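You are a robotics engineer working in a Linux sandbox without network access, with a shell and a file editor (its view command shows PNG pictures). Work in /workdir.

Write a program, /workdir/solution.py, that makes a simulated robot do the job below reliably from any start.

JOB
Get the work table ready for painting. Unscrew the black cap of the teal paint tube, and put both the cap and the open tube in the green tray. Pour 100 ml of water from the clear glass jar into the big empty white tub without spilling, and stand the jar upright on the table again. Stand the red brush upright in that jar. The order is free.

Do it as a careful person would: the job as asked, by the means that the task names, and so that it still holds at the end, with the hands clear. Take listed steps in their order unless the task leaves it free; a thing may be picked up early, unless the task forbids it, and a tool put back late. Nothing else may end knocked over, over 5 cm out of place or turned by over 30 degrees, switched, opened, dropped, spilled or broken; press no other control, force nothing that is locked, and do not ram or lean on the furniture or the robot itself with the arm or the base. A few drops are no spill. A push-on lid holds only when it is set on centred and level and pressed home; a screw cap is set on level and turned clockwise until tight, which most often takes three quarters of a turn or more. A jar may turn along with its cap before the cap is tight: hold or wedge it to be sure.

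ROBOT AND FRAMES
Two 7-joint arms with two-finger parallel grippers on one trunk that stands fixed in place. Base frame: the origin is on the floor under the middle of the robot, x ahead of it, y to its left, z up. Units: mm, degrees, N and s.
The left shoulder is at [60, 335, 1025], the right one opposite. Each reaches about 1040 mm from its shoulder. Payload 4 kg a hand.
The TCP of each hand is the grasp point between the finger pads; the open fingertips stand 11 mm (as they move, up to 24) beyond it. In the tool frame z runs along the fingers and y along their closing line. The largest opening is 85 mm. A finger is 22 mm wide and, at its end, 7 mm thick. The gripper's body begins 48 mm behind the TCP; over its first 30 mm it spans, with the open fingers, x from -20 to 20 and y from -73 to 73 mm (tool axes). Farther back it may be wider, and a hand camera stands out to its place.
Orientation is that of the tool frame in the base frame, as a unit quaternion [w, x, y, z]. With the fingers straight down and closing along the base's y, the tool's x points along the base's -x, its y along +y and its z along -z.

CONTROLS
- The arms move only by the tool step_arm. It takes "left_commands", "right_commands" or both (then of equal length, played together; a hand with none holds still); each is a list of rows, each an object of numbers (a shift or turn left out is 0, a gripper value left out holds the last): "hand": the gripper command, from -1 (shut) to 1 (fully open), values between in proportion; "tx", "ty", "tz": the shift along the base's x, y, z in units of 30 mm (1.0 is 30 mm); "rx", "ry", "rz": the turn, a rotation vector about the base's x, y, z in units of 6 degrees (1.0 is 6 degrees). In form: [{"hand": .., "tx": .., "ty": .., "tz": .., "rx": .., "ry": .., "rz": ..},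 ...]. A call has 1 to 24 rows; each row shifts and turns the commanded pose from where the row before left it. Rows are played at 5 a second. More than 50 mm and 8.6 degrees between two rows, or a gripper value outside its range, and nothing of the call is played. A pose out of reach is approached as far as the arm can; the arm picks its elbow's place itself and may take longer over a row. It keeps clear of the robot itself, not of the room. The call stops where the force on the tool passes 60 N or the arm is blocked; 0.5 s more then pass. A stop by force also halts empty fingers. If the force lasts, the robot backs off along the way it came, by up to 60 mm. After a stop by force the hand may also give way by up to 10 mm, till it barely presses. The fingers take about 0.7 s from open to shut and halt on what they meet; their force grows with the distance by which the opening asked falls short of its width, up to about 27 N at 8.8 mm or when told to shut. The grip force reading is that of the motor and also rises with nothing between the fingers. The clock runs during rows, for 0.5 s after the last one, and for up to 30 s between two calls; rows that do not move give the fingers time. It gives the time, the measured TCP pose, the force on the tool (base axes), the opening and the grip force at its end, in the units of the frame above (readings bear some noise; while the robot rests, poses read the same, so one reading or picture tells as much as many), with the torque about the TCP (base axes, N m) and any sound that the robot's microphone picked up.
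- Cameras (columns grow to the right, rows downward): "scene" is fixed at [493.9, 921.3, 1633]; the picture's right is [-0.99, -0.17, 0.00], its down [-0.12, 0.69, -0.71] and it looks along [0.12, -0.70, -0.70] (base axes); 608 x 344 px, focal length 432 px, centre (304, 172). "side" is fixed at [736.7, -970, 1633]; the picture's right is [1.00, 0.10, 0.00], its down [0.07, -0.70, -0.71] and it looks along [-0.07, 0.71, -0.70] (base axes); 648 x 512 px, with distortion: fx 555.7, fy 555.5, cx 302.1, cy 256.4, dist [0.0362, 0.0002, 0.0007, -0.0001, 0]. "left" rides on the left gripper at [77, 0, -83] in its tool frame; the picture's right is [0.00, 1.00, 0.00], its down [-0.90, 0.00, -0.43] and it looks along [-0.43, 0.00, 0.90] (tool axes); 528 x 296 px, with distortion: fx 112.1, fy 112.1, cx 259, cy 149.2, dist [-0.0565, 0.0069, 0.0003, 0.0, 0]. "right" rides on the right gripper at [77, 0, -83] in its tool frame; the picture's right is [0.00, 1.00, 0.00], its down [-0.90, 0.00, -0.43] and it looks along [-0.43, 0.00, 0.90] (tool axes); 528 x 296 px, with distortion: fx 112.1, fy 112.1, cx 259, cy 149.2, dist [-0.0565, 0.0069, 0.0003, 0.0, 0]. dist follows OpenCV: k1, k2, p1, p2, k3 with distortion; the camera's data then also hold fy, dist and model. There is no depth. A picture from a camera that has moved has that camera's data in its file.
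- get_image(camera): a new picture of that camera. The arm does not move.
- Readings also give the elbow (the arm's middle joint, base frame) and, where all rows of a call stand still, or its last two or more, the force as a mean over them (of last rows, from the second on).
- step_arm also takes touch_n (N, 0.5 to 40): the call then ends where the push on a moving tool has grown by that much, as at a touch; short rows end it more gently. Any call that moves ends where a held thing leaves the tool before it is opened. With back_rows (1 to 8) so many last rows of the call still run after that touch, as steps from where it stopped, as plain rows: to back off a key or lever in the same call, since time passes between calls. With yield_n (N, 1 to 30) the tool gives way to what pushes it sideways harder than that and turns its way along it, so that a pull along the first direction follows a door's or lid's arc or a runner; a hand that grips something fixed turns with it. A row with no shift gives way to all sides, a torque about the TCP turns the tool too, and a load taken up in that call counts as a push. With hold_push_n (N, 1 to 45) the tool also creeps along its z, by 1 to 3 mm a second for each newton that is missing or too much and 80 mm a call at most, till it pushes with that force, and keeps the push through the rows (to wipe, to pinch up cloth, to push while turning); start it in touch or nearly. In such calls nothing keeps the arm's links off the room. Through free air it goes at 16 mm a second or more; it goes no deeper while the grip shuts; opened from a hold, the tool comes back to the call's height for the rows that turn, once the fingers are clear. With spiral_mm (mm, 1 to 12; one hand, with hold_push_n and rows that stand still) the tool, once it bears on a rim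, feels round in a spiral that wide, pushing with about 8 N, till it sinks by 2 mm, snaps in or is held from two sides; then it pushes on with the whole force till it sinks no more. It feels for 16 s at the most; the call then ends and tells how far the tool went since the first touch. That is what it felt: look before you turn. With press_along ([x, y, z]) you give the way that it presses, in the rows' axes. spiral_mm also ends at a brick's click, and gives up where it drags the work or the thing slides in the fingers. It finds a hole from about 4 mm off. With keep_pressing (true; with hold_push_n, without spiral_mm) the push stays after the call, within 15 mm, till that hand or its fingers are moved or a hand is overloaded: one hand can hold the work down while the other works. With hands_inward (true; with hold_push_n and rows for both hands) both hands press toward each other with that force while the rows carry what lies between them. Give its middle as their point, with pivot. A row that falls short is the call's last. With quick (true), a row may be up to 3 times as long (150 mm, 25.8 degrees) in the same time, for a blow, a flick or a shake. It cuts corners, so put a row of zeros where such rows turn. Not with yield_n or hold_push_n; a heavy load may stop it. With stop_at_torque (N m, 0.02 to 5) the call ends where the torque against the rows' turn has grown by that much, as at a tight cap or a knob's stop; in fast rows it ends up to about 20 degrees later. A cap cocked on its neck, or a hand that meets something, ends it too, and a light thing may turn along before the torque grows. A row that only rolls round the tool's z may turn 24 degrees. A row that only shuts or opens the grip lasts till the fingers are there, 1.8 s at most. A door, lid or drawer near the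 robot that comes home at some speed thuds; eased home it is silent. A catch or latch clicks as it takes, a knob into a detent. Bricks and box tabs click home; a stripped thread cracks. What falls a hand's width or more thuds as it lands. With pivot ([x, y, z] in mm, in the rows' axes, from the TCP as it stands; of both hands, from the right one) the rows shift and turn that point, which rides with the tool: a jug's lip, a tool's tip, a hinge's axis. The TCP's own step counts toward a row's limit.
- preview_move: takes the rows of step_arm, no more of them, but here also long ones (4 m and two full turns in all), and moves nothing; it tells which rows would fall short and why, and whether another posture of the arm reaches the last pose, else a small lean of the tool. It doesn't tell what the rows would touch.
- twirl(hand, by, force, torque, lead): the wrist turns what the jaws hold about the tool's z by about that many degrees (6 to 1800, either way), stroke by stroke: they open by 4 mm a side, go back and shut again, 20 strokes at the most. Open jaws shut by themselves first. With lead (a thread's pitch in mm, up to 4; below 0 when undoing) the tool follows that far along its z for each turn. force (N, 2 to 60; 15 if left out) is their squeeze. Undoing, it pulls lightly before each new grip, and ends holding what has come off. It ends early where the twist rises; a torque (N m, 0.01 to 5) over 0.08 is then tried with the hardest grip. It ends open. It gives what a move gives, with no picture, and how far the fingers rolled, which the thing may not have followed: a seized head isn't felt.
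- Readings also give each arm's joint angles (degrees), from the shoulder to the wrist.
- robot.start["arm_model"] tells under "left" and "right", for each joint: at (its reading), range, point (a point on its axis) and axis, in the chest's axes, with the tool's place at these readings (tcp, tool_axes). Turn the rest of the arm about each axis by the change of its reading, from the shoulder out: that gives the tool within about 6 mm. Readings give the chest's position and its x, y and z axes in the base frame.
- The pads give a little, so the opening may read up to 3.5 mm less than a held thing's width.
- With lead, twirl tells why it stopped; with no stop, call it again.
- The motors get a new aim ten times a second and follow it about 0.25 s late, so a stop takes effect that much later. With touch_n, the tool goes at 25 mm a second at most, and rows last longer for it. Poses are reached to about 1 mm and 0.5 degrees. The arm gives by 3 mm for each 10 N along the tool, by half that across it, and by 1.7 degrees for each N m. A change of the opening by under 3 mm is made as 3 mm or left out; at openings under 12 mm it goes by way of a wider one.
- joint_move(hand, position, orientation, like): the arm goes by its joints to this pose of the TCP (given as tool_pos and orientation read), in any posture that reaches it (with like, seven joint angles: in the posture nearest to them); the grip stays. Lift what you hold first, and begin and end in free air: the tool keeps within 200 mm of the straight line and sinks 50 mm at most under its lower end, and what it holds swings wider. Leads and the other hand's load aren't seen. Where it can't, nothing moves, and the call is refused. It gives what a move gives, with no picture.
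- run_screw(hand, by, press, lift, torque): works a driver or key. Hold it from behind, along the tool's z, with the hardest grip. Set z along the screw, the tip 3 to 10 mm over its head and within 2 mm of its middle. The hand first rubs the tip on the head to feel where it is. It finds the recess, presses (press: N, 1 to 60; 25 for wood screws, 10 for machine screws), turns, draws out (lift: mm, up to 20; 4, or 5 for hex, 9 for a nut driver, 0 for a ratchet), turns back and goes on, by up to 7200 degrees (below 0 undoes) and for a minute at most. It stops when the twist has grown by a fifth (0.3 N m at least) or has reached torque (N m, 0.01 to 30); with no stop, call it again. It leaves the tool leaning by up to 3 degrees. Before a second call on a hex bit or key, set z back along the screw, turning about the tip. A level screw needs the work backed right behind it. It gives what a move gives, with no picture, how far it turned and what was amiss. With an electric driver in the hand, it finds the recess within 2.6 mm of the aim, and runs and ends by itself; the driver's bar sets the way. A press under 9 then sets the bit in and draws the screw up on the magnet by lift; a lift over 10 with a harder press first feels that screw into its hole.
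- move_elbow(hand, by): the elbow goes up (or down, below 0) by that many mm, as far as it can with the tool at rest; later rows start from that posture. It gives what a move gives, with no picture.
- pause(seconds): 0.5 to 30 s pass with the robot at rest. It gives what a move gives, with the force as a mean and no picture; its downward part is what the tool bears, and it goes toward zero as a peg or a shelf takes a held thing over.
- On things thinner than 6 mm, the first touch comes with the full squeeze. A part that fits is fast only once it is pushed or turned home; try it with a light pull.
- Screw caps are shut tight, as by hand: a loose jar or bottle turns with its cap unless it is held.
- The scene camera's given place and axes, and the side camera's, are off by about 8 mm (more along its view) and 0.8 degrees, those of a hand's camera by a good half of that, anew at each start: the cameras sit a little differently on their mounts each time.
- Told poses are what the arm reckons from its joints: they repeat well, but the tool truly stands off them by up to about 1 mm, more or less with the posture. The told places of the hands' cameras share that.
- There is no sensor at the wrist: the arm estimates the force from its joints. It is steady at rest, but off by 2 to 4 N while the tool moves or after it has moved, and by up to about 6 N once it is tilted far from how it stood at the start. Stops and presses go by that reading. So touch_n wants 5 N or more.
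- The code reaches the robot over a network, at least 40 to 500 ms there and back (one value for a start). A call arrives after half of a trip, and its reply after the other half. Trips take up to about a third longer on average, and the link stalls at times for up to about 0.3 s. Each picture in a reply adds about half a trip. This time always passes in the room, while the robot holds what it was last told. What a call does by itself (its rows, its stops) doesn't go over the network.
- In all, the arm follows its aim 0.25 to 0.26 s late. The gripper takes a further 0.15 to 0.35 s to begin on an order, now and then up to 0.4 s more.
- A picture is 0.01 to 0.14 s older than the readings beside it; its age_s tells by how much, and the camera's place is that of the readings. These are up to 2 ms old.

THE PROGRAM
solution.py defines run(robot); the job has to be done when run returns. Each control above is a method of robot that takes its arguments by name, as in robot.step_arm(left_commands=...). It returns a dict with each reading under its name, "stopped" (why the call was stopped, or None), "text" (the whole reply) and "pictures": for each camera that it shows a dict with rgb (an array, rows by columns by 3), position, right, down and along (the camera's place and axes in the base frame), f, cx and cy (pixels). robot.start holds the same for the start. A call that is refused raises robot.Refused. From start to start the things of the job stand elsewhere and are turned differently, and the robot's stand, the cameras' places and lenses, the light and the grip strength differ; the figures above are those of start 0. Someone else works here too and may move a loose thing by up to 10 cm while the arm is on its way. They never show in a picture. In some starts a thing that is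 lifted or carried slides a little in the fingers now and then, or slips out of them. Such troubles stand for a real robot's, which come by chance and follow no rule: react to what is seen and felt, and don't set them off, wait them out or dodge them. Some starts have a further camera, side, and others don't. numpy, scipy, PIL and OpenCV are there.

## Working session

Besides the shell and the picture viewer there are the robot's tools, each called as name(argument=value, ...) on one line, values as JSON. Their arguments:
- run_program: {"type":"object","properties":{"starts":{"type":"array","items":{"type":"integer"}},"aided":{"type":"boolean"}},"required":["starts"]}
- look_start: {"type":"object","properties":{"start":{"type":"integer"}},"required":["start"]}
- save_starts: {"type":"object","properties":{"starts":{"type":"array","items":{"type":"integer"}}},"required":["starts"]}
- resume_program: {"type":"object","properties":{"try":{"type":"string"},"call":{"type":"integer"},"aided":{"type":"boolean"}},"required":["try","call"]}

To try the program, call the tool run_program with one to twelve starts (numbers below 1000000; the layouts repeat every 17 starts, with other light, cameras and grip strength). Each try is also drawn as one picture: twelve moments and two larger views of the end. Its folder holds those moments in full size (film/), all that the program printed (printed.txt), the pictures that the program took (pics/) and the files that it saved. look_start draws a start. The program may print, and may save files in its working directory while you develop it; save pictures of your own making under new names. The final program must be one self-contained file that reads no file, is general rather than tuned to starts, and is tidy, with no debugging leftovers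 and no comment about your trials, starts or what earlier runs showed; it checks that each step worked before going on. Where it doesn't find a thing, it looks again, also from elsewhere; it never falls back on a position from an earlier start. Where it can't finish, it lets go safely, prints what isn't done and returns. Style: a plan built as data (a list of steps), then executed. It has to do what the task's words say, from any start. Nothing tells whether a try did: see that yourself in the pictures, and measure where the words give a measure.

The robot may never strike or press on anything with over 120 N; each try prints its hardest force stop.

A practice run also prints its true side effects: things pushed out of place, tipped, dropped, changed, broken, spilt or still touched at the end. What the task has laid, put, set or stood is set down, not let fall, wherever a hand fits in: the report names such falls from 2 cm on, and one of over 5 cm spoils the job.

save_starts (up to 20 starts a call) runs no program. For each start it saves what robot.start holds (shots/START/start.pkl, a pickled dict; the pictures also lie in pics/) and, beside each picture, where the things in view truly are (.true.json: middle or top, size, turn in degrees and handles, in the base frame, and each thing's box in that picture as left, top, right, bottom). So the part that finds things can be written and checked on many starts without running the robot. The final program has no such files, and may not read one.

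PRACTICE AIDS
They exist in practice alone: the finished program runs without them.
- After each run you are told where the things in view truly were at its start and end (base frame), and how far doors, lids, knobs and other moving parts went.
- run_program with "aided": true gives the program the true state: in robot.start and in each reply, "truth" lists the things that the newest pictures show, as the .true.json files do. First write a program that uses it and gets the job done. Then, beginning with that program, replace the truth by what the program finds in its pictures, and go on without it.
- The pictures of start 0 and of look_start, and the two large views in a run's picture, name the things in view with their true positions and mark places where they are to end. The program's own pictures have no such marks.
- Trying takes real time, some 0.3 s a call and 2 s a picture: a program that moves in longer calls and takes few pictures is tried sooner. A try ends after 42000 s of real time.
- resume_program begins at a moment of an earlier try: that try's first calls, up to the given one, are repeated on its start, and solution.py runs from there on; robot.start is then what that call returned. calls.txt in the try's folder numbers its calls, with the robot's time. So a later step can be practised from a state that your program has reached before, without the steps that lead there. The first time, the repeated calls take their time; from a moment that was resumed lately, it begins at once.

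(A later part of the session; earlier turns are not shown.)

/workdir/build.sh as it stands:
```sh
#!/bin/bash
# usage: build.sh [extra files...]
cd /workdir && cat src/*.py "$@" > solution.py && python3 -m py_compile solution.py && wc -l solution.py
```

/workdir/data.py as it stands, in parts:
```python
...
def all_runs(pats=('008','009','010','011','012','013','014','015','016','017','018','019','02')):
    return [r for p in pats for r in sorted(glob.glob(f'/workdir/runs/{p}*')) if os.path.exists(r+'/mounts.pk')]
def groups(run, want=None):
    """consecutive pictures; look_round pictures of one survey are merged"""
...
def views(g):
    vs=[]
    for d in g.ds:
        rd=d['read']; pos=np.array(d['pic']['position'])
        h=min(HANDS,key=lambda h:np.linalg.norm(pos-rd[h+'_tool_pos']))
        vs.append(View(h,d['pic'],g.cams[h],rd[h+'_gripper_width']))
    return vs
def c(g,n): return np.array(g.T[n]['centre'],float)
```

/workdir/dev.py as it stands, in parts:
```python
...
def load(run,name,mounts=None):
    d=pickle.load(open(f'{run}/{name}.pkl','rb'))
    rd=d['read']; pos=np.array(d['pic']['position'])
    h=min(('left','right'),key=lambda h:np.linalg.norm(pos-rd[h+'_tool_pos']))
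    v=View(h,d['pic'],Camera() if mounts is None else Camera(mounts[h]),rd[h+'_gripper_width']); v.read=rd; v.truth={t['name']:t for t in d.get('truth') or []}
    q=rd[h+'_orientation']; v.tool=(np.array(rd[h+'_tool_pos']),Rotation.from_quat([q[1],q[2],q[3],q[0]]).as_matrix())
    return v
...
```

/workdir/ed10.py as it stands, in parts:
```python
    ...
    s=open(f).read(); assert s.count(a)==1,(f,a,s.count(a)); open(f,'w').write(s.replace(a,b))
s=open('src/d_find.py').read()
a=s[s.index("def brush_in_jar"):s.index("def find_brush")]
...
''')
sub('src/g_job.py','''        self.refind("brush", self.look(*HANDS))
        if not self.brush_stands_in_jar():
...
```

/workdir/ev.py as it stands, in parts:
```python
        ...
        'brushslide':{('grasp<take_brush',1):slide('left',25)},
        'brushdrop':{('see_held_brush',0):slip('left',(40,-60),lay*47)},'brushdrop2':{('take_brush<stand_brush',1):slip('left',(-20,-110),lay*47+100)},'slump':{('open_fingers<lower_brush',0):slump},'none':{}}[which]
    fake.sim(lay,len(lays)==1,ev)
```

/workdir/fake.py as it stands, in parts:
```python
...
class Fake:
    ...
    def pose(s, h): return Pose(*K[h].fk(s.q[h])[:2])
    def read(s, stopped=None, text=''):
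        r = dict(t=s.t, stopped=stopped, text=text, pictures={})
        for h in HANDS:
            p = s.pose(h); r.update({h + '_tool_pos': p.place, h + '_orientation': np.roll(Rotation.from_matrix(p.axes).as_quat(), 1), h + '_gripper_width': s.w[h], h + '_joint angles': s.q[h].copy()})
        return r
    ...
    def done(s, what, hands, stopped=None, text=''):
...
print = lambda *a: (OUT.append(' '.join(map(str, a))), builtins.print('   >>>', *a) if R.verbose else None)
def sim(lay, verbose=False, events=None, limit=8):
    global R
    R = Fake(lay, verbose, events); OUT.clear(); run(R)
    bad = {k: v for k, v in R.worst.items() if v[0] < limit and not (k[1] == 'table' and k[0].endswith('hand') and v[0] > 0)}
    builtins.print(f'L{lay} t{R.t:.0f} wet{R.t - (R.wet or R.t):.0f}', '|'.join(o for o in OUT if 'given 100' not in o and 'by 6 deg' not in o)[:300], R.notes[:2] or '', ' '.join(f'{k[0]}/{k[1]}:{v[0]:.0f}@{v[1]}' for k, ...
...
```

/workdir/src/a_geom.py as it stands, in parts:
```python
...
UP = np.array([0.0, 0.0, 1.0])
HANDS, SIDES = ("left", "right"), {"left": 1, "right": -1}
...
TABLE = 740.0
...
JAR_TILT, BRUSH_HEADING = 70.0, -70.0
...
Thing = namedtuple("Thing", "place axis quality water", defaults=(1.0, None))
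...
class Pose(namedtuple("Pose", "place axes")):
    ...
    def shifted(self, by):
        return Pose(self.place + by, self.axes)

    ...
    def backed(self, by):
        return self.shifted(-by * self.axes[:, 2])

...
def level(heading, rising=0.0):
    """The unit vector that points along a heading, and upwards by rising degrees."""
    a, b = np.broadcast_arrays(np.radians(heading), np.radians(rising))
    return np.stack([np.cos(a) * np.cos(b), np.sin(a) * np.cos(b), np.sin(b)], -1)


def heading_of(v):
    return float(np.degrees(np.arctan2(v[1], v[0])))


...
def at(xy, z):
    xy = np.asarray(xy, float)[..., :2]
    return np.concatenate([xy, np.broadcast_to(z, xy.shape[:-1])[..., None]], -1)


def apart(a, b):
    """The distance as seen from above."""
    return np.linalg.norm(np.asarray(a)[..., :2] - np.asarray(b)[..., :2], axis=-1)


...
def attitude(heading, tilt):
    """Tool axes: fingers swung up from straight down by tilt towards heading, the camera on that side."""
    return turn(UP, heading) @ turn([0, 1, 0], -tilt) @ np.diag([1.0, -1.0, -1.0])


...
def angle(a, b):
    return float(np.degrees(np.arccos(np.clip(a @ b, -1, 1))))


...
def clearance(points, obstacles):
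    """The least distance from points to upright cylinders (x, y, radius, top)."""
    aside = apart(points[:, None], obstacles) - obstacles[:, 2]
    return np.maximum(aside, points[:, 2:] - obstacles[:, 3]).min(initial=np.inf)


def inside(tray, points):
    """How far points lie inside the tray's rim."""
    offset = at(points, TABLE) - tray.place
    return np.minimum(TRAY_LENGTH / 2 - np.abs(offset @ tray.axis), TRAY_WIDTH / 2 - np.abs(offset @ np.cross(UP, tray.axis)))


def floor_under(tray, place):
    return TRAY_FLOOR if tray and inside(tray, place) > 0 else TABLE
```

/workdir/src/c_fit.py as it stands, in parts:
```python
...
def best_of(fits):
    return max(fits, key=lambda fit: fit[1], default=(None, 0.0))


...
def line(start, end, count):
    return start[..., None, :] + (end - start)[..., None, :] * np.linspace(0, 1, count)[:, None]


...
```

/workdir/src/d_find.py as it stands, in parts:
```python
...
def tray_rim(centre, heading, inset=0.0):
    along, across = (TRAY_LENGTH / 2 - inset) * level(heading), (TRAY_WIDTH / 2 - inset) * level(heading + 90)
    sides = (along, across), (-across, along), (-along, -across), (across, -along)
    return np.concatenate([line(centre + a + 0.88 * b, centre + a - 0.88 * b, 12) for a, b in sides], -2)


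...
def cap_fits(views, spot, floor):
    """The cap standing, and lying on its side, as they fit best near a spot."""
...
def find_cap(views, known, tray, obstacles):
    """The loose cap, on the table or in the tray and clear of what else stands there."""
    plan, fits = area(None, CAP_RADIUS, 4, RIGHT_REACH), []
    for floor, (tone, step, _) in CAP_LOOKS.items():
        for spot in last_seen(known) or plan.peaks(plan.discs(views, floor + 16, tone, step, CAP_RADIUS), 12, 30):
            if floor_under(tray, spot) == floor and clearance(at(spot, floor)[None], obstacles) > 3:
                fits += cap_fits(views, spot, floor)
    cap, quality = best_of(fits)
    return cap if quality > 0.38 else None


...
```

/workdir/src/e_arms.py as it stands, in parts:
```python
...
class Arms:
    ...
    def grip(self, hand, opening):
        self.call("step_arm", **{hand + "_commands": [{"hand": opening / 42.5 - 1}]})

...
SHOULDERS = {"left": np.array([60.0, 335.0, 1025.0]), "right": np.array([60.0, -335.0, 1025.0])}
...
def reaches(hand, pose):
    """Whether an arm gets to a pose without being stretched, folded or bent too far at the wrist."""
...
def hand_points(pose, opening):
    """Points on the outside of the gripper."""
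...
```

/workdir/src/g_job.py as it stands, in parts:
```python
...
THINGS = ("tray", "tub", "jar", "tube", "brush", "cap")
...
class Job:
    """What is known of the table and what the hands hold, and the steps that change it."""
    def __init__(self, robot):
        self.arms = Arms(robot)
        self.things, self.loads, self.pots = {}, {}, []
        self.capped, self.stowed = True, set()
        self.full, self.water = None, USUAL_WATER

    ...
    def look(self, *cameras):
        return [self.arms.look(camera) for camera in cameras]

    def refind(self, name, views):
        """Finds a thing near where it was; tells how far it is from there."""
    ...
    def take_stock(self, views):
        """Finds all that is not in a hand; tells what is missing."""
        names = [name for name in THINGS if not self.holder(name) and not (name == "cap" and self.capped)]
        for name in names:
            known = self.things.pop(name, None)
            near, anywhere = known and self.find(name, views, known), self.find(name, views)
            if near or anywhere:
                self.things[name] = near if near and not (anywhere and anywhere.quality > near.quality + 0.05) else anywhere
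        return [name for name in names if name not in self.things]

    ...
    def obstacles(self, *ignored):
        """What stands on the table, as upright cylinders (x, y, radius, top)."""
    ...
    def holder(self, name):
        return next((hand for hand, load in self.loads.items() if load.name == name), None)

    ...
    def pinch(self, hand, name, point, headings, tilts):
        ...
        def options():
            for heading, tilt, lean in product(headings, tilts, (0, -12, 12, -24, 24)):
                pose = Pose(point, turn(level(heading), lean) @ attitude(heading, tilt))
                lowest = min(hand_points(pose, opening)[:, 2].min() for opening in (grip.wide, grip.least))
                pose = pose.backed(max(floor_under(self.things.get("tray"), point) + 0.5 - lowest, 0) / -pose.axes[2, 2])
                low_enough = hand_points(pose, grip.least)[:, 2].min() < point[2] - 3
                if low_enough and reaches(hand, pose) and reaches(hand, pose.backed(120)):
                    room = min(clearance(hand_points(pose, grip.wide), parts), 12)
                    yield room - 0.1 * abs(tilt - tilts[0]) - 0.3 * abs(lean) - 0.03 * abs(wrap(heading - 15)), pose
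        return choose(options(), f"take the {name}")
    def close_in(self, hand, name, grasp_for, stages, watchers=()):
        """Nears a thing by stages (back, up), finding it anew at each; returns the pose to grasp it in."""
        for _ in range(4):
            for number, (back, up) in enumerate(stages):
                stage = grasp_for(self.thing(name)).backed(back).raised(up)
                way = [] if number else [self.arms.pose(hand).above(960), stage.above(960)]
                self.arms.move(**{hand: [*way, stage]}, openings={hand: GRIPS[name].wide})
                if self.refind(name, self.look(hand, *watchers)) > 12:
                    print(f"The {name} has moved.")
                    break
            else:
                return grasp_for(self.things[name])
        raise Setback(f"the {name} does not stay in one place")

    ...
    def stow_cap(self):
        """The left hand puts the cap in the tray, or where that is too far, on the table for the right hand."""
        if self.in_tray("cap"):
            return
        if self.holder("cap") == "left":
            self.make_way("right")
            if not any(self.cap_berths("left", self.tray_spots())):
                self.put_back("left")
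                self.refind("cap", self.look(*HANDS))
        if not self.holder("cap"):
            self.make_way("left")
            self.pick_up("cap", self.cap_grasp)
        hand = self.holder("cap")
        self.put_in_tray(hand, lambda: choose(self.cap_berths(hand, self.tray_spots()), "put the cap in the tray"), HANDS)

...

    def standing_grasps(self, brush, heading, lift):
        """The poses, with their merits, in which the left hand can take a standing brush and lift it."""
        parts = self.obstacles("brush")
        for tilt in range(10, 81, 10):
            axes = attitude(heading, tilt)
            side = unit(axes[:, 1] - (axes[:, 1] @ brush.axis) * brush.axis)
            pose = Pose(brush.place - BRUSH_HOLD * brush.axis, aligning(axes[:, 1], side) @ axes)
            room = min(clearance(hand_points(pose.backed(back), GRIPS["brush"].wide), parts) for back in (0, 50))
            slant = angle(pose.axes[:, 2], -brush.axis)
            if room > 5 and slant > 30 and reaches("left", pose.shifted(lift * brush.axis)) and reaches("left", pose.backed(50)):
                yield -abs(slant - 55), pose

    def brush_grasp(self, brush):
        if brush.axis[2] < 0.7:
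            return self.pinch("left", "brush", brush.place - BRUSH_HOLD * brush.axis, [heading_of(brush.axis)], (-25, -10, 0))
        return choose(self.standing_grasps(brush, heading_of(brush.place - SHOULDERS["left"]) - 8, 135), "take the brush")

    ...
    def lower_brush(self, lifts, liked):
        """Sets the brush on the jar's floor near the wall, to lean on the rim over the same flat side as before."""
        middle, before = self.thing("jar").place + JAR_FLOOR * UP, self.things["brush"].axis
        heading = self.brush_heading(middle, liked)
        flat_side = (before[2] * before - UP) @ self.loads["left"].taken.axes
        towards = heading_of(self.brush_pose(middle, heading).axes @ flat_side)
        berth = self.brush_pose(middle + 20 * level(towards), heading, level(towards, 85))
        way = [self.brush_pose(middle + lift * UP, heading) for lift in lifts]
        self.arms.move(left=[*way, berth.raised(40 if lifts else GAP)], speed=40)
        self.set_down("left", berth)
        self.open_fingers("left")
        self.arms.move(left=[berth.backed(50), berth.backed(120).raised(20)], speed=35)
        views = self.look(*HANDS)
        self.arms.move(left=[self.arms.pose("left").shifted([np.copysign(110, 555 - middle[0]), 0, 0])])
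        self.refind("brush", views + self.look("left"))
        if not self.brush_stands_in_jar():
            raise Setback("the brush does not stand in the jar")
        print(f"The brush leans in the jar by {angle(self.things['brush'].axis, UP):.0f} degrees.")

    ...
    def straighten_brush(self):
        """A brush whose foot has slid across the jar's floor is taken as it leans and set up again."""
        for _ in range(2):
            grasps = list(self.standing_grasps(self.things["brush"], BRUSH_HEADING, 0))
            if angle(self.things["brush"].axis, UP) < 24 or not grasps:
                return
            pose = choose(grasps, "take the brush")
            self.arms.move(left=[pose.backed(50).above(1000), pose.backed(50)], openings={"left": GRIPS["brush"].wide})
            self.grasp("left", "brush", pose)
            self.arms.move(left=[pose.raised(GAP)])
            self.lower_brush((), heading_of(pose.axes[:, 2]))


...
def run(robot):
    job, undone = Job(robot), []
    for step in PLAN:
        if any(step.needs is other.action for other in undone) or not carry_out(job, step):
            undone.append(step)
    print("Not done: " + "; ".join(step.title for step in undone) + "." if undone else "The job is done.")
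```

View /workdir/v/e38.png

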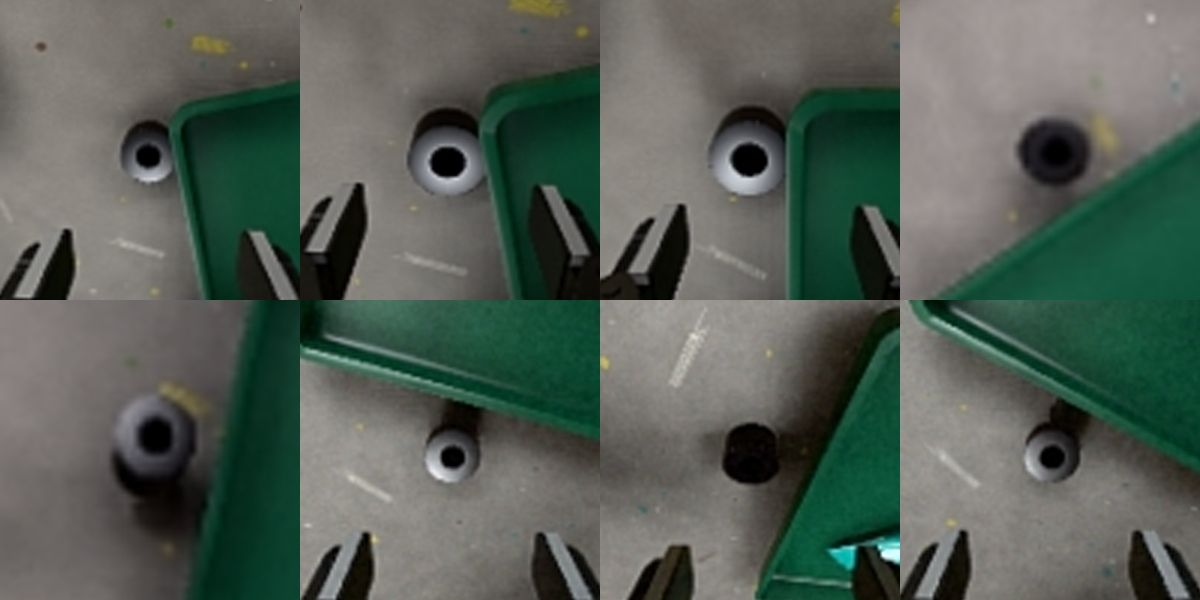

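View /workdir/runs/016_start120/film.png

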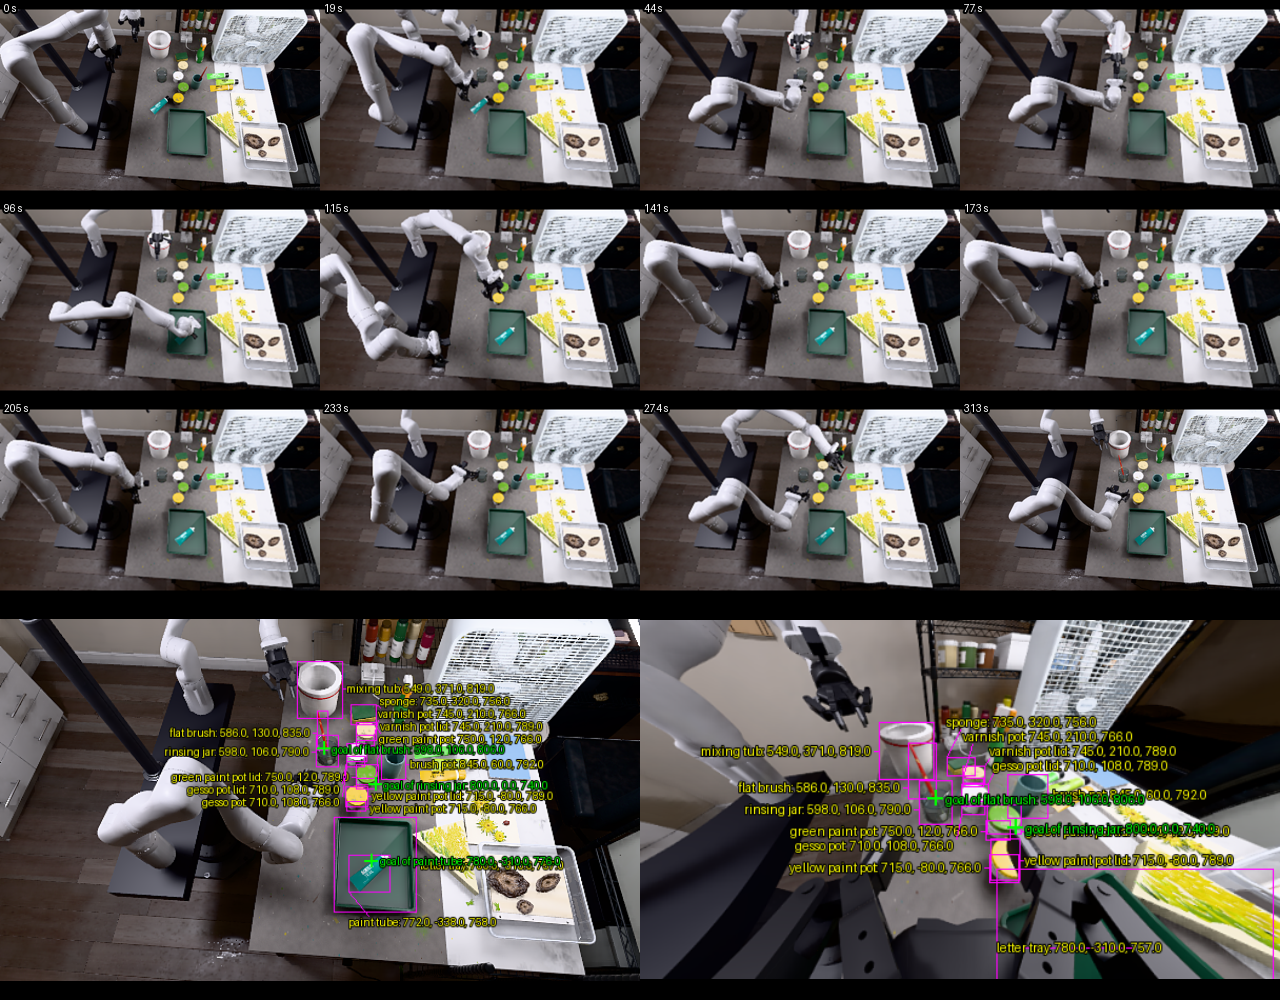

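```bash
cd /workdir && cat > ed11.py <<'EOF'
def sub(f,a,b):
    s=open(f).read(); assert s.count(a)==1,(f,a,s.count(a)); open(f,'w').write(s.replace(a,b))
sub('src/d_find.py','''            if floor_under(tray, spot) == floor and clearance(at(spot, floor)[None], obstacles) > 3:
                fits += cap_fits(views, spot, floor)
    cap, quality = best_of(fits)
''','''            if floor_under(tray, spot) == floor:
                fits += cap_fits(views, spot, floor)
    cap, quality = best_of(fit for fit in fits if clearance(at(fit[0].place, TABLE)[None], obstacles) > 3)
''')
J='src/g_job.py'
sub(J,'''        self.things, self.loads, self.pots = {}, {}, []
''','''        self.things, self.loads, self.pots, self.overview = {}, {}, [], []
''')
sub(J,'''        names = [name for name in THINGS if not self.holder(name) and not (name == "cap" and self.capped)]
''','''        names = [name for name in THINGS if not self.holder(name) and not (name == "cap" and self.capped)]
        self.overview = views
''')
sub(J,'''                    room = min(clearance(hand_points(pose, grip.wide), parts), 12)
''','''                    sweep = np.concatenate([hand_points(pose, opening) for opening in np.linspace(grip.least, grip.wide, 4)])
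                    room = min(clearance(sweep, parts), 12)
''')
sub(J,'''        """Nears a thing by stages (back, up), finding it anew at each; returns the pose to grasp it in."""
''','''        """Nears a thing by stages (back, up), finding it anew at each; returns the pose to grasp it in.

        The cap's shine misleads in a single picture, so the earlier ones of it count too."""
        earlier = self.overview if name == "cap" else []
''')
sub(J,'''self.refind(name, self.look(hand, *watchers)) > 12:''','''self.refind(name, earlier + self.look(hand, *watchers)) > 12:''')
sub(J,'''                self.refind("cap", self.look(*HANDS))
''','''                self.overview = self.look(*HANDS)
                self.refind("cap", self.overview)
''')
sub(J,'''    def standing_grasps(self, brush, heading, lift):''','''    def standing_grasps(self, brush, headings, lift):''')
sub(J,'''        for tilt in range(10, 81, 10):
            axes = attitude(heading, tilt)
''','''        for heading, tilt in product(headings, range(10, 81, 10)):
            axes = attitude(heading, tilt)
''')
sub(J,'yield -abs(slant - 55), pose','yield -abs(slant - 55) - abs(heading - headings[0]) / 2, pose')
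sub(J,'self.standing_grasps(brush, heading_of(brush.place - SHOULDERS["left"]) - 8, 135)','self.standing_grasps(brush, [heading_of(brush.place - SHOULDERS["left"]) - 8], 135)')
sub(J,'self.standing_grasps(self.things["brush"], BRUSH_HEADING, 0)','self.standing_grasps(self.things["brush"], BRUSH_HEADING + np.array([0, -25, 25, -50, 50, 75]), 0)')
EOF
python3 ed11.py && ./build.sh && cat > e39.py <<'EOF'
from data import *
from multiprocessing import Pool
def one(r):
    out=[]; ov=None
    for g in groups(r):
        if 'cap' not in g.T or g.first or any(l[0]=='cap' for l in g.loads.values()) or 'cap' not in g.things and g.who!='look_round': continue
        cp=c(g,'cap')
        if cp[2]>775: continue
        job=Job.__new__(Job); job.things=dict(g.things); job.loads={}; job.pots=[]
        if 'tube' in g.T and 'tube' in g.things and apart(g.things['tube'].place,c(g,'tube'))>20: job.things.pop('tube')
        ob=job.obstacles('cap','tray'); tray=g.things.get('tray')
        f=lambda t: None if t is None else (round(float(apart(t.place,cp))),round(t.quality,2),int(t.axis[2]>0.5))
        if g.who=='look_round' and len(g.ns)>=3:
            ov=views(g); k=find_cap(ov,None,tray,ob); out.append((g.tag,'wide',g.T['cap']['tilt'],f(k)))
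        elif g.who=='close_in' and ov and k and apart(g.pose['right'].place,cp)<80 and g.pose['right'].axes[2,2]<-0.8:
            vs=views(g); out.append((g.tag,'close',f(find_cap(vs,k,tray,ob)),'pooled',f(find_cap(ov+vs,k,tray,ob))))
    return out
for r in Pool(2).map(one,all_runs(sys.argv[1].split(','))):
    if r: print(r[0][0],' | '.join(' '.join(map(str,x[1:])) for x in r[:5]))
EOF
python3 e39.py 011,016; sed -n 80,102p runs/016_start114/log.txt | cut -c1-170 | grep -v "find_t\|find_jar\|find_brush"; grep -n "def slump" -A6 fake.py
```

```text
1594 solution.py
011/40:95 wide 0 (4, 0.6, 1)
011/48:38 wide 180 (1, 0.83, 1) | close (2, 0.57, 1) pooled (1, 0.79, 1) | close (1, 0.57, 1) pooled (1, 0.79, 1) | wide 180 (2, 0.78, 1)
011/49:122 wide 0 (1, 0.82, 1)
011/52:87 wide 0 (3, 0.64, 1) | wide 0 (2, 0.64, 1) | wide 0 (3, 0.63, 1)
011/53:121 wide 0 (2, 0.75, 1)
011/54:96 wide 0 (5, 0.79, 1)
011/55:111 wide 0 (3, 0.82, 1) | wide 0 (3, 0.82, 1)
011/56:96 wide 0 (1, 0.83, 1)
011/58:122 wide 0 (1, 0.73, 1)
011/59:88 wide 0 (2, 0.64, 1) | wide 0 (2, 0.64, 1) | wide 0 (3, 0.65, 1)
011/60:95 wide 0 (4, 0.67, 1)
011/61:95 wide 0 (6, 0.73, 1)
016/114:54 wide 180 (4, 0.73, 1) | close (3, 0.87, 1) pooled (3, 0.73, 1) | close (3, 0.85, 1) pooled (1, 0.69, 1)
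016/115:56 wide 180 (5, 0.7, 1) | close (0, 0.5, 1) pooled (2, 0.66, 1) | close (1, 0.48, 1) pooled (4, 0.64, 1) | wide 180 (5, 0.68, 1) | close (14, 0.53, 1) pooled (2, 0.64, 1)
016/117:25 wide 85 (1, 0.74, 0) | wide 180 (2, 0.69, 1) | close (2, 0.69, 1) pooled (2, 0.68, 1) | close (1, 0.71, 1) pooled (2, 0.68, 1)
016/118:56 wide 180 (2, 0.69, 1) | wide 180 (2, 0.69, 1) | wide 180 (2, 0.69, 1)
016/119:25 wide 85 (1, 0.59, 0) | wide 0 (1, 0.77, 1) | close (2, 0.51, 1) pooled (1, 0.73, 1) | close (1, 0.53, 1) pooled (1, 0.73, 1)
016/121:54 wide 180 (2, 0.76, 1) | close (1, 0.55, 1) pooled (2, 0.73, 1) | close (1, 0.59, 1) pooled (1, 0.73, 1)
016/122:54 wide 180 (2, 0.81, 1) | close (1, 0.56, 1) pooled (2, 0.77, 1) | close (1, 0.51, 1) pooled (1, 0.76, 1)
016/123:54 wide 0 (1, 0.67, 1) | close (2, 0.69, 1) pooled (1, 0.67, 1) | close (1, 0.59, 0) pooled (1, 0.65, 1)
016/124:56 wide 180 (2, 0.81, 1) | close (1, 0.63, 1) pooled (2, 0.78, 1) | close (1, 0.61, 1) pooled (1, 0.78, 1)
016/125:54 wide 180 (1, 0.72, 1) | close (15, 0.71, 0) pooled (1, 0.68, 1) | close (3, 0.9, 0) pooled (1, 0.72, 1) | close (15, 0.72, 0) pooled (1, 0.69, 1) | close (3, 0.78, 0) pooled (1, 0.71, 1)
     find_cap None 0.08s
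     find_cap [542.5 186.6 752.2] h0.0 r90.0 q0.73  1.09s
62 t127.9 rows9 move<make_way<stow_cap l[ 480  518 1050] w58.8 g0 F[1 0 0] q[-22  11  20  99 -30  61  74]  
63 t131.1 rows12 move<close_in<pick_up r[554 167 885] w62.0 g0 F[-2  0  2] q[ 44  63  13  31 -22  85 -96]  
64 img right look<look<close_in 
     find_cap [539.8 184.2 752.2] h0.0 r90.0 q0.87  0.01s
65 t135.6 rows18 move<close_in<pick_up r[537 173 815] w62.0 g0 F[-2 -2  0] q[41 59 -8 55  2 58 30]  
66 img right look<look<close_in 
     find_cap [540.3 180.9 752.2] h0.0 r90.0 q0.85  0.02s
67 t138.5 rows10 feel<grasp<pick_up r[540 179 767] w62.0 g0 F[-2 -2  2] q[41 63 -8 55  2 54 30]  
68 t140.4 rows1 grip<grasp<pick_up r[540 179 768] w36.0 g30 F[-2 -2  2] q[41 63 -8 55  2 54 30]  
69 t142.2 rows5 move<pick_up<stow_cap r[539 176 907] w36.0 g30 F[-1 -1  2] q[41 54 -8 47  2 70 29]  
70 t145.5 rows13 move<put_in_tray<stow_cap r[ 538 -370  917] w36.0 g30 F[-1 -1  2] q[ 4 30 14 92 -8 59  8]  
142:def slump(s): j = s.o['jar'].place; a = level(-60, 56); s.o['brush'] = Thing(j + 7 * UP - 28 * level(-60) + 216 * a, a)
143-def push(name, dx):
144-    def f(s): s.o[name] = s.o[name]._replace(place=s.o[name].place + [*dx, 0])
145-    return f
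146-R = None
147-Arms.look = lambda self, hand: hand
148-calibrate = lambda views: ({}, 999)
```

```bash
cd /workdir && cat > e40.py <<'EOF'
from fake import *
import fake, sys, io, contextlib
def mk(h):
    def f(s): j = s.o['jar'].place; a = level(h, 56); s.o['brush'] = Thing(j + 7 * UP - 28 * level(h) + 216 * a, a)
    return f
for lay in map(int,sys.argv[1:]):
    for h in (-60,20,70,120,160,-130):
        b=io.StringIO()
        with contextlib.redirect_stdout(b): fake.sim(lay,False,{('open_fingers<lower_brush',0):mk(h)})
        t=b.getvalue().strip().replace('The brush leans in the jar by ','').replace(' degrees.','').replace('The job is done.','OK')
        import re; t=re.sub(r'l-hand/tray:\d@open_fingers<put_in_tray|l/jump:\d@lower_brush<stand_brush|t\d+ wet\d+','',t)
        print(h,t[:230])
EOF
(python3 e40.py 0 4 6 > /tmp/a.txt &  python3 e40.py 3 12 16 > /tmp/b.txt; wait); cat /tmp/a.txt /tmp/b.txt
```

```text
(no output)
```

```bash
cd /workdir && sed -n 1,12p fake.py | cut -c1-200; sed -n '/^def sim/,$p' fake.py | cut -c1-220
```

```text
"""Offline kinematic stand-in: runs the real job code against truth, reports postures and clearances."""
import glob, pickle, sys, builtins
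exec(''.join(open(f).read() for f in sorted(glob.glob('/workdir/src/*.py'))))
from kin import Kin
np.set_printoptions(precision=0, suppress=True, linewidth=200)
START = pickle.load(open('/workdir/shots/0/start.pkl', 'rb')); LAY = pickle.load(open('/workdir/layouts.pk', 'rb'))
K = {h: Kin(START, h) for h in HANDS}
def seg(a, b, n): return a + (b - a) * np.linspace(0, 1, n)[:, None]
class Fake:
    class Refused(Exception): pass
    def __init__(s, lay, verbose=False, events=None):
        t = LAY[lay]; t = {x['name']: x for x in t} if isinstance(t, list) else t
def sim(lay, verbose=False, events=None, limit=8):
    global R
    R = Fake(lay, verbose, events); OUT.clear(); run(R)
    bad = {k: v for k, v in R.worst.items() if v[0] < limit and not (k[1] == 'table' and k[0].endswith('hand') and v[0] > 0)}
    builtins.print(f'L{lay} t{R.t:.0f} wet{R.t - (R.wet or R.t):.0f}', '|'.join(o for o in OUT if 'given 100' not in o and 'by 6 deg' not in o)[:300], R.notes[:2] or '', ' '.join(f'{k[0]}/{k[1]}:{v[0]:.0f}@{v[1]}' for k,
if __name__ == '__main__':
    for lay in map(int, sys.argv[1:]) if sys.argv[1:] else range(17): sim(lay, len(sys.argv) == 2)
```

```bash
cd /workdir && sed -i 's/^        print(h,t\[:230\])/        builtins.print(h,t[:230])/' e40.py && (python3 e40.py 0 4 6 > /tmp/a.txt &  python3 e40.py 3 12 16 > /tmp/b.txt; wait); cat /tmp/a.txt /tmp/b.txt
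```

```text
-60 L0  34|5|OK  
20 L0  34|5|OK  
70 L0  34|5|OK  
120 L0  34|5|OK  
160 L0  34|Setback in 'straighten the brush': the left hand fell short (None).|Not done: straighten the brush. ['left out of reach 3 in straighten_brush q[   7.   38.   15.  123. -113.   77.  175.]', 'left out of reach 6 in straighten
-130 L0  34|5|OK  
-60 L4  34|5|OK
20 L4  34|5|OK  l-hand/tub:7@grasp<straighten_brush
70 L4  34|OK
120 L4  34|OK
160 L4  34|5|OK ['left out of reach 7 in straighten_brush q[-31.  26. -16. 114. -46.  74. 175.]'] l-hand/tub:6@grasp<straighten_brush l/limit:5@straighten_brush
-130 L4  34|5|OK  l/J2:7@straighten_brush l/jump:7@straighten_brush
-60 L6  34|5|OK  
20 L6  34|5|OK  
70 L6  34|OK  
120 L6  34|OK  
160 L6  34|Setback in 'straighten the brush': the left hand fell short (None).|Not done: straighten the brush. ['left out of reach 27 in straighten_brush q[-35.  29. -25. 123. -74.  38. 175.]', 'left out of reach 8 in straighten_brush
-130 L6  34|Setback in 'straighten the brush': the left hand met something on its way to the brush.|Not done: straighten the brush. ['left out of reach 15 in straighten_brush q[ -1.  25.  -5. 126. -99.  29. 175.]', 'left out of reach 4
-60 L3  34|5|OK   
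20 L3  34|5|OK   
70 L3  34|5|OK   l-arm/tub:-5@grasp<straighten_brush 
120 L3  34|5|OK   l-arm/tub:3@grasp<straighten_brush 
160 L3  34|5|OK   
-130 L3  34|5|OK   l/limit:5@lower_brush<straighten_brush l/jump:7@straighten_brush
-60 L12  34|5|OK  
20 L12  34|5|OK  
70 L12  34|5|OK  l-hand/tub:6@grasp<straighten_brush 
120 L12  34|5|OK  l-hand/tub:6@grasp<straighten_brush 
160 L12  34|Setback in 'straighten the brush': the left hand fell short (None).|Not done: straighten the brush. ['left out of reach 5 in lower_brush<straighten_brush q[ -48.   79. -112.  118. -102.  -52.  175.]', 'left out of reach 4 
-130 L12  34|5|OK  
-60 L16  34|5|OK  
20 L16  34|5|OK  l-arm/rack:5@lower_brush<straighten_brush 
70 L16  34|5|OK  l-arm/rack:-1@straighten_brush 
120 L16  34|OK  
160 L16  34|Setback in 'straighten the brush': the left hand fell short (None).|Not done: straighten the brush. ['left out of reach 45 in straighten_brush q[-36.  27.  -3. 133. -89.  62. 175.]', 'left out of reach 33 in straighten_bru
-130 L16  34|Setback in 'straighten the brush': the left hand met something on its way to the brush.|Not done: straighten the brush. ['left out of reach 10 in straighten_brush q[-17.  25. -10. 126. -88.  33. 175.]', 'left out of reach 
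```

```bash
cd /workdir && for o in "0, -25, 25, -50" "0, -25, -50"; do sed -i -E "s/BRUSH_HEADING \+ np.array\(\[[^]]*\]\)/BRUSH_HEADING + np.array([$o])/" src/g_job.py; (python3 e40.py 0 4 6 > /tmp/a.txt &  python3 e40.py 3 12 16 > /tmp/b.txt; wait); echo "== $o"; cat /tmp/a.txt /tmp/b.txt | grep -v -E "34\|5\|OK *$" | cut -c1-150; done
```

```text
== 0, -25, 25, -50
160 L0  34|Setback in 'straighten the brush': the left hand fell short (None).|Not done: straighten the brush. ['left out of reach 3 in straighten_bru
20 L4  34|5|OK  l-hand/tub:7@grasp<straighten_brush
70 L4  34|OK
120 L4  34|OK
160 L4  34|5|OK ['left out of reach 7 in straighten_brush q[-31.  26. -16. 114. -46.  74. 175.]'] l-hand/tub:6@grasp<straighten_brush l/limit:5@straig
-130 L4  34|5|OK  l/J2:7@straighten_brush l/jump:7@straighten_brush
70 L6  34|OK  
120 L6  34|OK  
160 L6  34|Setback in 'straighten the brush': the left hand fell short (None).|Not done: straighten the brush. ['left out of reach 27 in straighten_br
-130 L6  34|Setback in 'straighten the brush': the left hand met something on its way to the brush.|Not done: straighten the brush. ['left out of reac
70 L3  34|5|OK   l-arm/tub:-5@grasp<straighten_brush 
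120 L3  34|5|OK   l-arm/tub:3@grasp<straighten_brush 
-130 L3  34|5|OK   l/limit:5@lower_brush<straighten_brush l/jump:7@straighten_brush
70 L12  34|5|OK  l-hand/tub:6@grasp<straighten_brush 
120 L12  34|5|OK  l-hand/tub:6@grasp<straighten_brush 
160 L12  34|Setback in 'straighten the brush': the left hand fell short (None).|Not done: straighten the brush. ['left out of reach 5 in lower_brush<s
20 L16  34|5|OK  l-arm/rack:5@lower_brush<straighten_brush 
70 L16  34|5|OK  l-arm/rack:-1@straighten_brush 
120 L16  34|OK  
160 L16  34|Setback in 'straighten the brush': the left hand fell short (None).|Not done: straighten the brush. ['left out of reach 45 in straighten_b
-130 L16  34|Setback in 'straighten the brush': the left hand met something on its way to the brush.|Not done: straighten the brush. ['left out of rea
== 0, -25, -50
160 L0  34|Setback in 'straighten the brush': the left hand fell short (None).|Not done: straighten the brush. ['left out of reach 3 in straighten_bru
20 L4  34|5|OK  l-hand/tub:7@grasp<straighten_brush
70 L4  34|OK
120 L4  34|OK
160 L4  34|5|OK ['left out of reach 7 in straighten_brush q[-31.  26. -16. 114. -46.  74. 175.]'] l-hand/tub:6@grasp<straighten_brush l/limit:5@straig
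-130 L4  34|5|OK  l/J2:7@straighten_brush l/jump:7@straighten_brush
70 L6  34|OK  
120 L6  34|OK  
160 L6  34|Setback in 'straighten the brush': the left hand fell short (None).|Not done: straighten the brush. ['left out of reach 27 in straighten_br
-130 L6  34|Setback in 'straighten the brush': the left hand met something on its way to the brush.|Not done: straighten the brush. ['left out of reac
70 L3  34|5|OK   l-arm/tub:-5@grasp<straighten_brush 
120 L3  34|5|OK   l-arm/tub:3@grasp<straighten_brush 
-130 L3  34|5|OK   l/limit:5@lower_brush<straighten_brush l/jump:7@straighten_brush
70 L12  34|Setback in 'straighten the brush': the left hand fell short (None).|While clearing the left hand: the left hand fell short (None).|Not done
120 L12  34|5|OK  l-hand/tub:6@grasp<straighten_brush 
160 L12  34|Setback in 'straighten the brush': the left hand fell short (None).|Not done: straighten the brush. ['left out of reach 5 in lower_brush<s
20 L16  34|5|OK  l-arm/rack:5@lower_brush<straighten_brush 
70 L16  34|5|OK  l-arm/rack:-1@straighten_brush 
120 L16  34|OK  
160 L16  34|Setback in 'straighten the brush': the left hand fell short (None).|Not done: straighten the brush. ['left out of reach 45 in straighten_b
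-130 L16  34|Setback in 'straighten the brush': the left hand met something on its way to the brush.|Not done: straighten the brush. ['left out of rea
```

```bash
cd /workdir && python3 - <<'EOF'
def sub(f,a,b):
    s=open(f).read(); assert s.count(a)==1,(f,a,s.count(a)); open(f,'w').write(s.replace(a,b))
J='src/g_job.py'
sub(J,'''            slant = angle(pose.axes[:, 2], -brush.axis)
            if room > 5 and slant > 30 and reaches("left", pose.shifted(lift * brush.axis)) and reaches("left", pose.backed(50)):
''','''            slant, bank = angle(pose.axes[:, 2], -brush.axis), angle(axes[:, 1], side)
            in_reach = reaches("left", pose.shifted(lift * brush.axis)) and reaches("left", pose.backed(50))
            if in_reach and room > 5 and slant > 30 and bank < 20:
''')
EOF
for o in "0, -25, 25, -50" "0, -25, 25, -50, 45"; do sed -i -E "s/BRUSH_HEADING \+ np.array\(\[[^]]*\]\)/BRUSH_HEADING + np.array([$o])/" src/g_job.py; (python3 e40.py 0 4 6 > /tmp/a.txt &  python3 e40.py 3 12 16 > /tmp/b.txt; wait); echo "== $o"; cat /tmp/a.txt /tmp/b.txt | grep -v -E "34\|5\|OK *$" | sed 's/straighten_brush/sb/g; s/Setback in .straighten the brush.//' | cut -c1-150; done
```

```text
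== 0, -25, 25, -50
20 L0  34|OK  
160 L0  34|5|OK   l/limit:5@sb
20 L4  34|OK
70 L4  34|OK
120 L4  34|OK
160 L4  34|OK
20 L6  34|OK  
70 L6  34|OK  
120 L6  34|OK  
160 L6  34|OK  
20 L3  34|OK   
70 L3  34|5|OK   l-arm/tub:5@grasp<sb 
120 L3  34|5|OK   l-arm/tub:3@grasp<sb 
160 L3  34|OK   
20 L12  34|OK  
70 L12  34|: the left hand fell short (None).|While clearing the left hand: the left hand fell short (None).|Not done: straighten the brush. ['left ou
120 L12  34|OK  
160 L12  34|OK  
20 L16  34|OK  
70 L16  34|OK  
120 L16  34|OK  
160 L16  34|OK  
== 0, -25, 25, -50, 45
20 L0  34|OK  
160 L0  34|5|OK   l/limit:5@sb
20 L4  34|OK
70 L4  34|OK
120 L4  34|OK
160 L4  34|OK
20 L6  34|OK  
70 L6  34|OK  
120 L6  34|OK  
160 L6  34|OK  
20 L3  34|OK   
70 L3  34|5|OK   l-arm/tub:5@grasp<sb 
120 L3  34|5|OK   l-arm/tub:3@grasp<sb 
160 L3  34|OK   
20 L12  34|OK  
70 L12  34|: the left hand fell short (None).|While clearing the left hand: the left hand fell short (None).|Not done: straighten the brush. ['left ou
120 L12  34|OK  
160 L12  34|OK  
20 L16  34|OK  
70 L16  34|OK  
120 L16  34|OK  
160 L16  34|OK  
```

```bash
cd /workdir && sed -i -E "s/BRUSH_HEADING \+ np.array\(\[[^]]*\]\)/BRUSH_HEADING + np.array([0, -25, 25])/" src/g_job.py && ./build.sh && sed -n 12,30p fake.py | cut -c1-260; python3 - <<'EOF'
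import pickle,numpy as np
L=pickle.load(open('/workdir/layouts.pk','rb'))
for k in range(17):
    t=L[k]; t={x['name']:x for x in t} if isinstance(t,list) else t
    T=np.array(t['work table'].get('top',t['work table'].get('centre')))[:2]
    print(k,T,*[(n.split()[1],(np.array(t[n]['centre'])[:2]-T).astype(int).tolist(),t[n].get('yaw')) for n in ('letter tray','rinsing jar','mixing tub') if n in t])
EOF
```

```text
1595 solution.py
        t = LAY[lay]; t = {x['name']: x for x in t} if isinstance(t, list) else t
        d = pickle.load(open(f'/workdir/shots/{lay}/start.pkl', 'rb'))
        s.q = {h: np.array(d[h + '_joint angles']) for h in HANDS}; s.w = {h: 85.0 for h in HANDS}
        C = s.C = np.array(t['work table']['top'])
        c = lambda n: np.array(t[n]['centre'], float)
        ax = level(20, 82)
        s.o = dict(tray=Thing(at(c('letter tray'), TABLE), level(t['letter tray']['yaw'])), tub=Thing(at(c('mixing tub'), TABLE), UP),
                   jar=Thing(at(c('rinsing jar'), TABLE), UP, 1, 62.0), tube=Thing(c('paint tube'), level(45, 5)), brush=Thing(c('flat brush') + 108 * ax, ax))
        s.pots = [C[:2] + p for p in ((-85, -80), (-50, 12), (-90, 108), (-55, 210))]
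        s.held = {}; s.t = 0; s.verbose = verbose; s.worst = {}; s.notes = []; s.events = events or {}; s.n = 0; s.wet = None
        s.start = s.read()
    def pose(s, h): return Pose(*K[h].fk(s.q[h])[:2])
    def read(s, stopped=None, text=''):
        r = dict(t=s.t, stopped=stopped, text=text, pictures={})
        for h in HANDS:
            p = s.pose(h); r.update({h + '_tool_pos': p.place, h + '_orientation': np.roll(Rotation.from_matrix(p.axes).as_quat(), 1), h + '_gripper_width': s.w[h], h + '_joint angles': s.q[h].copy()})
        return r
    def who(s):
        f = sys._getframe(); out = []
0 [850.   0.] ('tray', [-20, -310], 90.0) ('jar', [-211, 29], 139.0) ('tub', [-264, 449], -42.0)
1 [800.   0.] ('tray', [-20, -310], 90.0) ('jar', [-214, 105], 121.0) ('tub', [-251, 371], -61.0)
2 [800.   0.] ('tray', [-80, -381], -174.0) ('jar', [-202, 27], 143.0) ('tub', [-291, 223], 93.0)
3 [750. -50.] ('tray', [-148, -379], 170.0) ('jar', [-356, 2], -169.0) ('tub', [-312, 381], -100.0)
4 [750.  50.] ('tray', [-167, -406], -154.0) ('jar', [-357, 81], -57.0) ('tub', [-293, 280], -126.0)
5 [800.   0.] ('tray', [-84, -448], -169.0) ('jar', [-247, 78], 23.0) ('tub', [-280, 421], 126.0)
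6 [800.  50.] ('tray', [-20, -310], 90.0) ('jar', [-229, 116], -1.0) ('tub', [-254, 307], 173.0)
7 [750. -50.] ('tray', [-20, -310], 90.0) ('jar', [-342, 105], 133.0) ('tub', [-291, 425], 107.0)
8 [800.   0.] ('tray', [-20, -310], 90.0) ('jar', [-350, 69], 73.0) ('tub', [-309, 415], 115.0)
9 [800. -50.] ('tray', [-20, -310], 90.0) ('jar', [-339, 70], 23.0) ('tub', [-260, 298], -51.0)
10 [800.   0.] ('tray', [-107, -433], 18.0) ('jar', [-290, 12], 94.0) ('tub', [-311, 226], -72.0)
11 [750. -50.] ('tray', [-83, -360], 2.0) ('jar', [-216, 86], -72.0) ('tub', [-259, 429], 47.0)
12 [750.   0.] ('tray', [-99, -392], 19.0) ('jar', [-268, 45], 32.0) ('tub', [-269, 307], 115.0)
13 [800.   0.] ('tray', [-235, -391], 13.0) ('jar', [-357, -92], 115.0) ('tub', [-295, 253], 87.0)
14 [800.  50.] ('tray', [-66, -406], -90.0) ('jar', [-353, 108], 37.0) ('tub', [-298, 327], 155.0)
15 [800.   0.] ('tray', [-37, -375], -87.0) ('jar', [-309, 35], 14.0) ('tub', [-295, 364], -9.0)
16 [800.  50.] ('tray', [-121, -432], -91.0) ('jar', [-248, 183], 118.0) ('tub', [-304, 424], -39.0)
```

```bash
cd /workdir && cat > e41.py <<'EOF'
from fake import *
import fake, copy, re
seed=int(sys.argv[1]); r=np.random.default_rng(seed); base=copy.deepcopy(LAY[1]); base={x['name']:x for x in base} if isinstance(base,list) else base
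out=[]; real=builtins.print; n=0
while n<int(sys.argv[2]):
    T=np.array([r.choice([750,800,850]),r.choice([-50,0,50])],float)
    jar=np.array([r.uniform(-360,-200),r.uniform(-120,200)]); tub=np.array([r.uniform(-315,-250),r.uniform(180,470)])
    tray=np.array([r.uniform(-250,-20),r.uniform(-460,-300)]); yaw=r.uniform(-180,180)
    tube=line(np.array([-213,-127,0.])-80*level(45),np.array([-213,-127,0.])+90*level(45),10)
    tr=Thing(at(tray,TABLE),level(yaw))
    if apart(jar,tub)<175 or apart(tube,jar).min()<85 or inside(tr,tube).max()>-45 or inside(tr,at(jar,0))>-75 or tray_rim(tr.place,yaw)[:,0].min()<-400 or inside(tr,np.array([-85,-80,0.]))>-55: continue
    t=copy.deepcopy(base); t['work table']['top']=[*T,740]
    for k,p in (('letter tray',tray),('rinsing jar',jar),('mixing tub',tub),('paint tube',[-213,-127]),('flat brush',[71,70])): t[k]['centre']=[*(T+p),t[k]['centre'][2]]
    t['letter tray']['yaw']=yaw; lay=int(r.integers(17)); LAY[lay]=t; n+=1
    out.clear(); builtins.print=lambda *a:out.append(' '.join(map(str,a)))
    try: fake.sim(lay)
    finally: builtins.print=real
    s=re.sub(r'l-hand/tray:[3-7]@open_fingers<put_in_tray|l/jump:\d@lower_brush<stand_brush|L\d+ t\d+ wet\d+|The brush leans in the jar by 5 degrees.\|The job is done.','',out[0]).strip()
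    if s: real(T.astype(int),'jar',jar.astype(int),'tub',tub.astype(int),'tray',tray.astype(int),int(yaw),s[:200])
real('done',n)
EOF
(python3 e41.py 1 60 > /tmp/a.txt &  python3 e41.py 2 60 > /tmp/b.txt; wait); cat /tmp/a.txt /tmp/b.txt | cut -c1-260
```

```text
[850 -50] jar [-295  -54] tub [-297  397] tray [-185 -382] 173 arms/:8@unscrew_cap
[850 -50] jar [-273  -31] tub [-304  461] tray [-131 -441] 44 l-hand/jar:-7@set_down<put_back
[850   0] jar [-292   64] tub [-252  312] tray [ -57 -451] -41 l-hand/tray:5@set_down<put_in_tray
[800 -50] jar [-245   58] tub [-287  446] tray [ -53 -424] -120 l-hand/tray:5@set_down<put_in_tray
[850 -50] jar [-278   -1] tub [-306  312] tray [ -22 -364] 27 l-hand/tray:5@set_down<put_in_tray
[850   0] jar [-350   73] tub [-298  242] tray [ -35 -360] -20 ['left out of reach 6 in lower_brush<stand_brush q[  29.   20.   35.  145. -124.   60.  152.]'] l/limit:5@lower_brush<stand_brush
[850   0] jar [-315 -103] tub [-274  362] tray [ -20 -363] -37 r-hand/jar:5@grasp<pick_up
done 60
[800  50] jar [-297  -60] tub [-292  328] tray [ -45 -335] -65 arms/:8@unscrew_cap
[750  50] jar [-357  -25] tub [-314  419] tray [-224 -450] 173 l/jump:-6@lower_brush<stand_brush
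[800  50] jar [-342  -57] tub [-310  420] tray [ -28 -457] 104 l-hand/tray:8@open_fingers<put_in_tray
[750   0] jar [-324   25] tub [-305  447] tray [-100 -444] -110 l/jump:-3@lower_brush<stand_brush
[750   0] jar [-335   38] tub [-256  436] tray [-157 -421] 162 l/jump:-3@lower_brush<stand_brush
[800   0] jar [-261  136] tub [-252  442] tray [ -29 -395] -177 l-hand/tray:8@open_fingers<put_in_tray
done 60
```

```bash
cd /workdir && grep -n -i -E "cam|77" fake.py | cut -c1-260 | head; sed -n '/def check/,/def /p' fake.py | cut -c1-240 | head -40
```

```text
49:        cam = x + np.array([[77 + a, b, -83 + c] for a in (-15, 15) for b in (-22, 22) for c in (-15, 15)]) @ R.T
50:        return arm, np.concatenate([hand_points(p, s.w[h]), cam])
84:                grasp, width = {'tube': (t.place + 43 * t.axis, 36.3), 'jar': (t.place + 42 * UP, 77.5), 'brush': (t.place - 55 * t.axis, 8.5), 'cap': (t.place, 36.5)}.get(n, (None, 0))
    def check(s, hands):
        parts = s.parts(); pts = {h: s.points(h) for h in HANDS}
        for h in hands:
            arm, hand = pts[h]
            for k, o in parts.items():
                s.note((h[0] + '-arm', k), clearance(arm, o) - 47)
                if not (k == s.target.get(h)): s.note((h[0] + '-hand', k), clearance(hand, o))
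                if h in s.held and k != 'table' and (s.held[h][0], k) not in (('brush', 'cup'), ('brush', 'jar')): s.note((s.held[h][0], k), clearance(s.load_points(h), o))
            if h in s.held: s.load_points(h)
            s.note((h[0], 'limit'), np.min(np.minimum(s.q[h] - K[h].rng[:, 0], K[h].rng[:, 1] - s.q[h])) + 5)
            s.note((h[0], 'J2'), s.q[h][1] + 10)
        d = lambda a, b: np.linalg.norm(a[:, None] - b, axis=2).min()
        (a, b), (c, e) = pts['left'], pts['right']
        s.note(('arms', ''), min(d(a, c) - 94, d(a, e) - 47, d(b, c) - 47, d(b, e)))
    target = {}
    def fingers(s, h, w):
```

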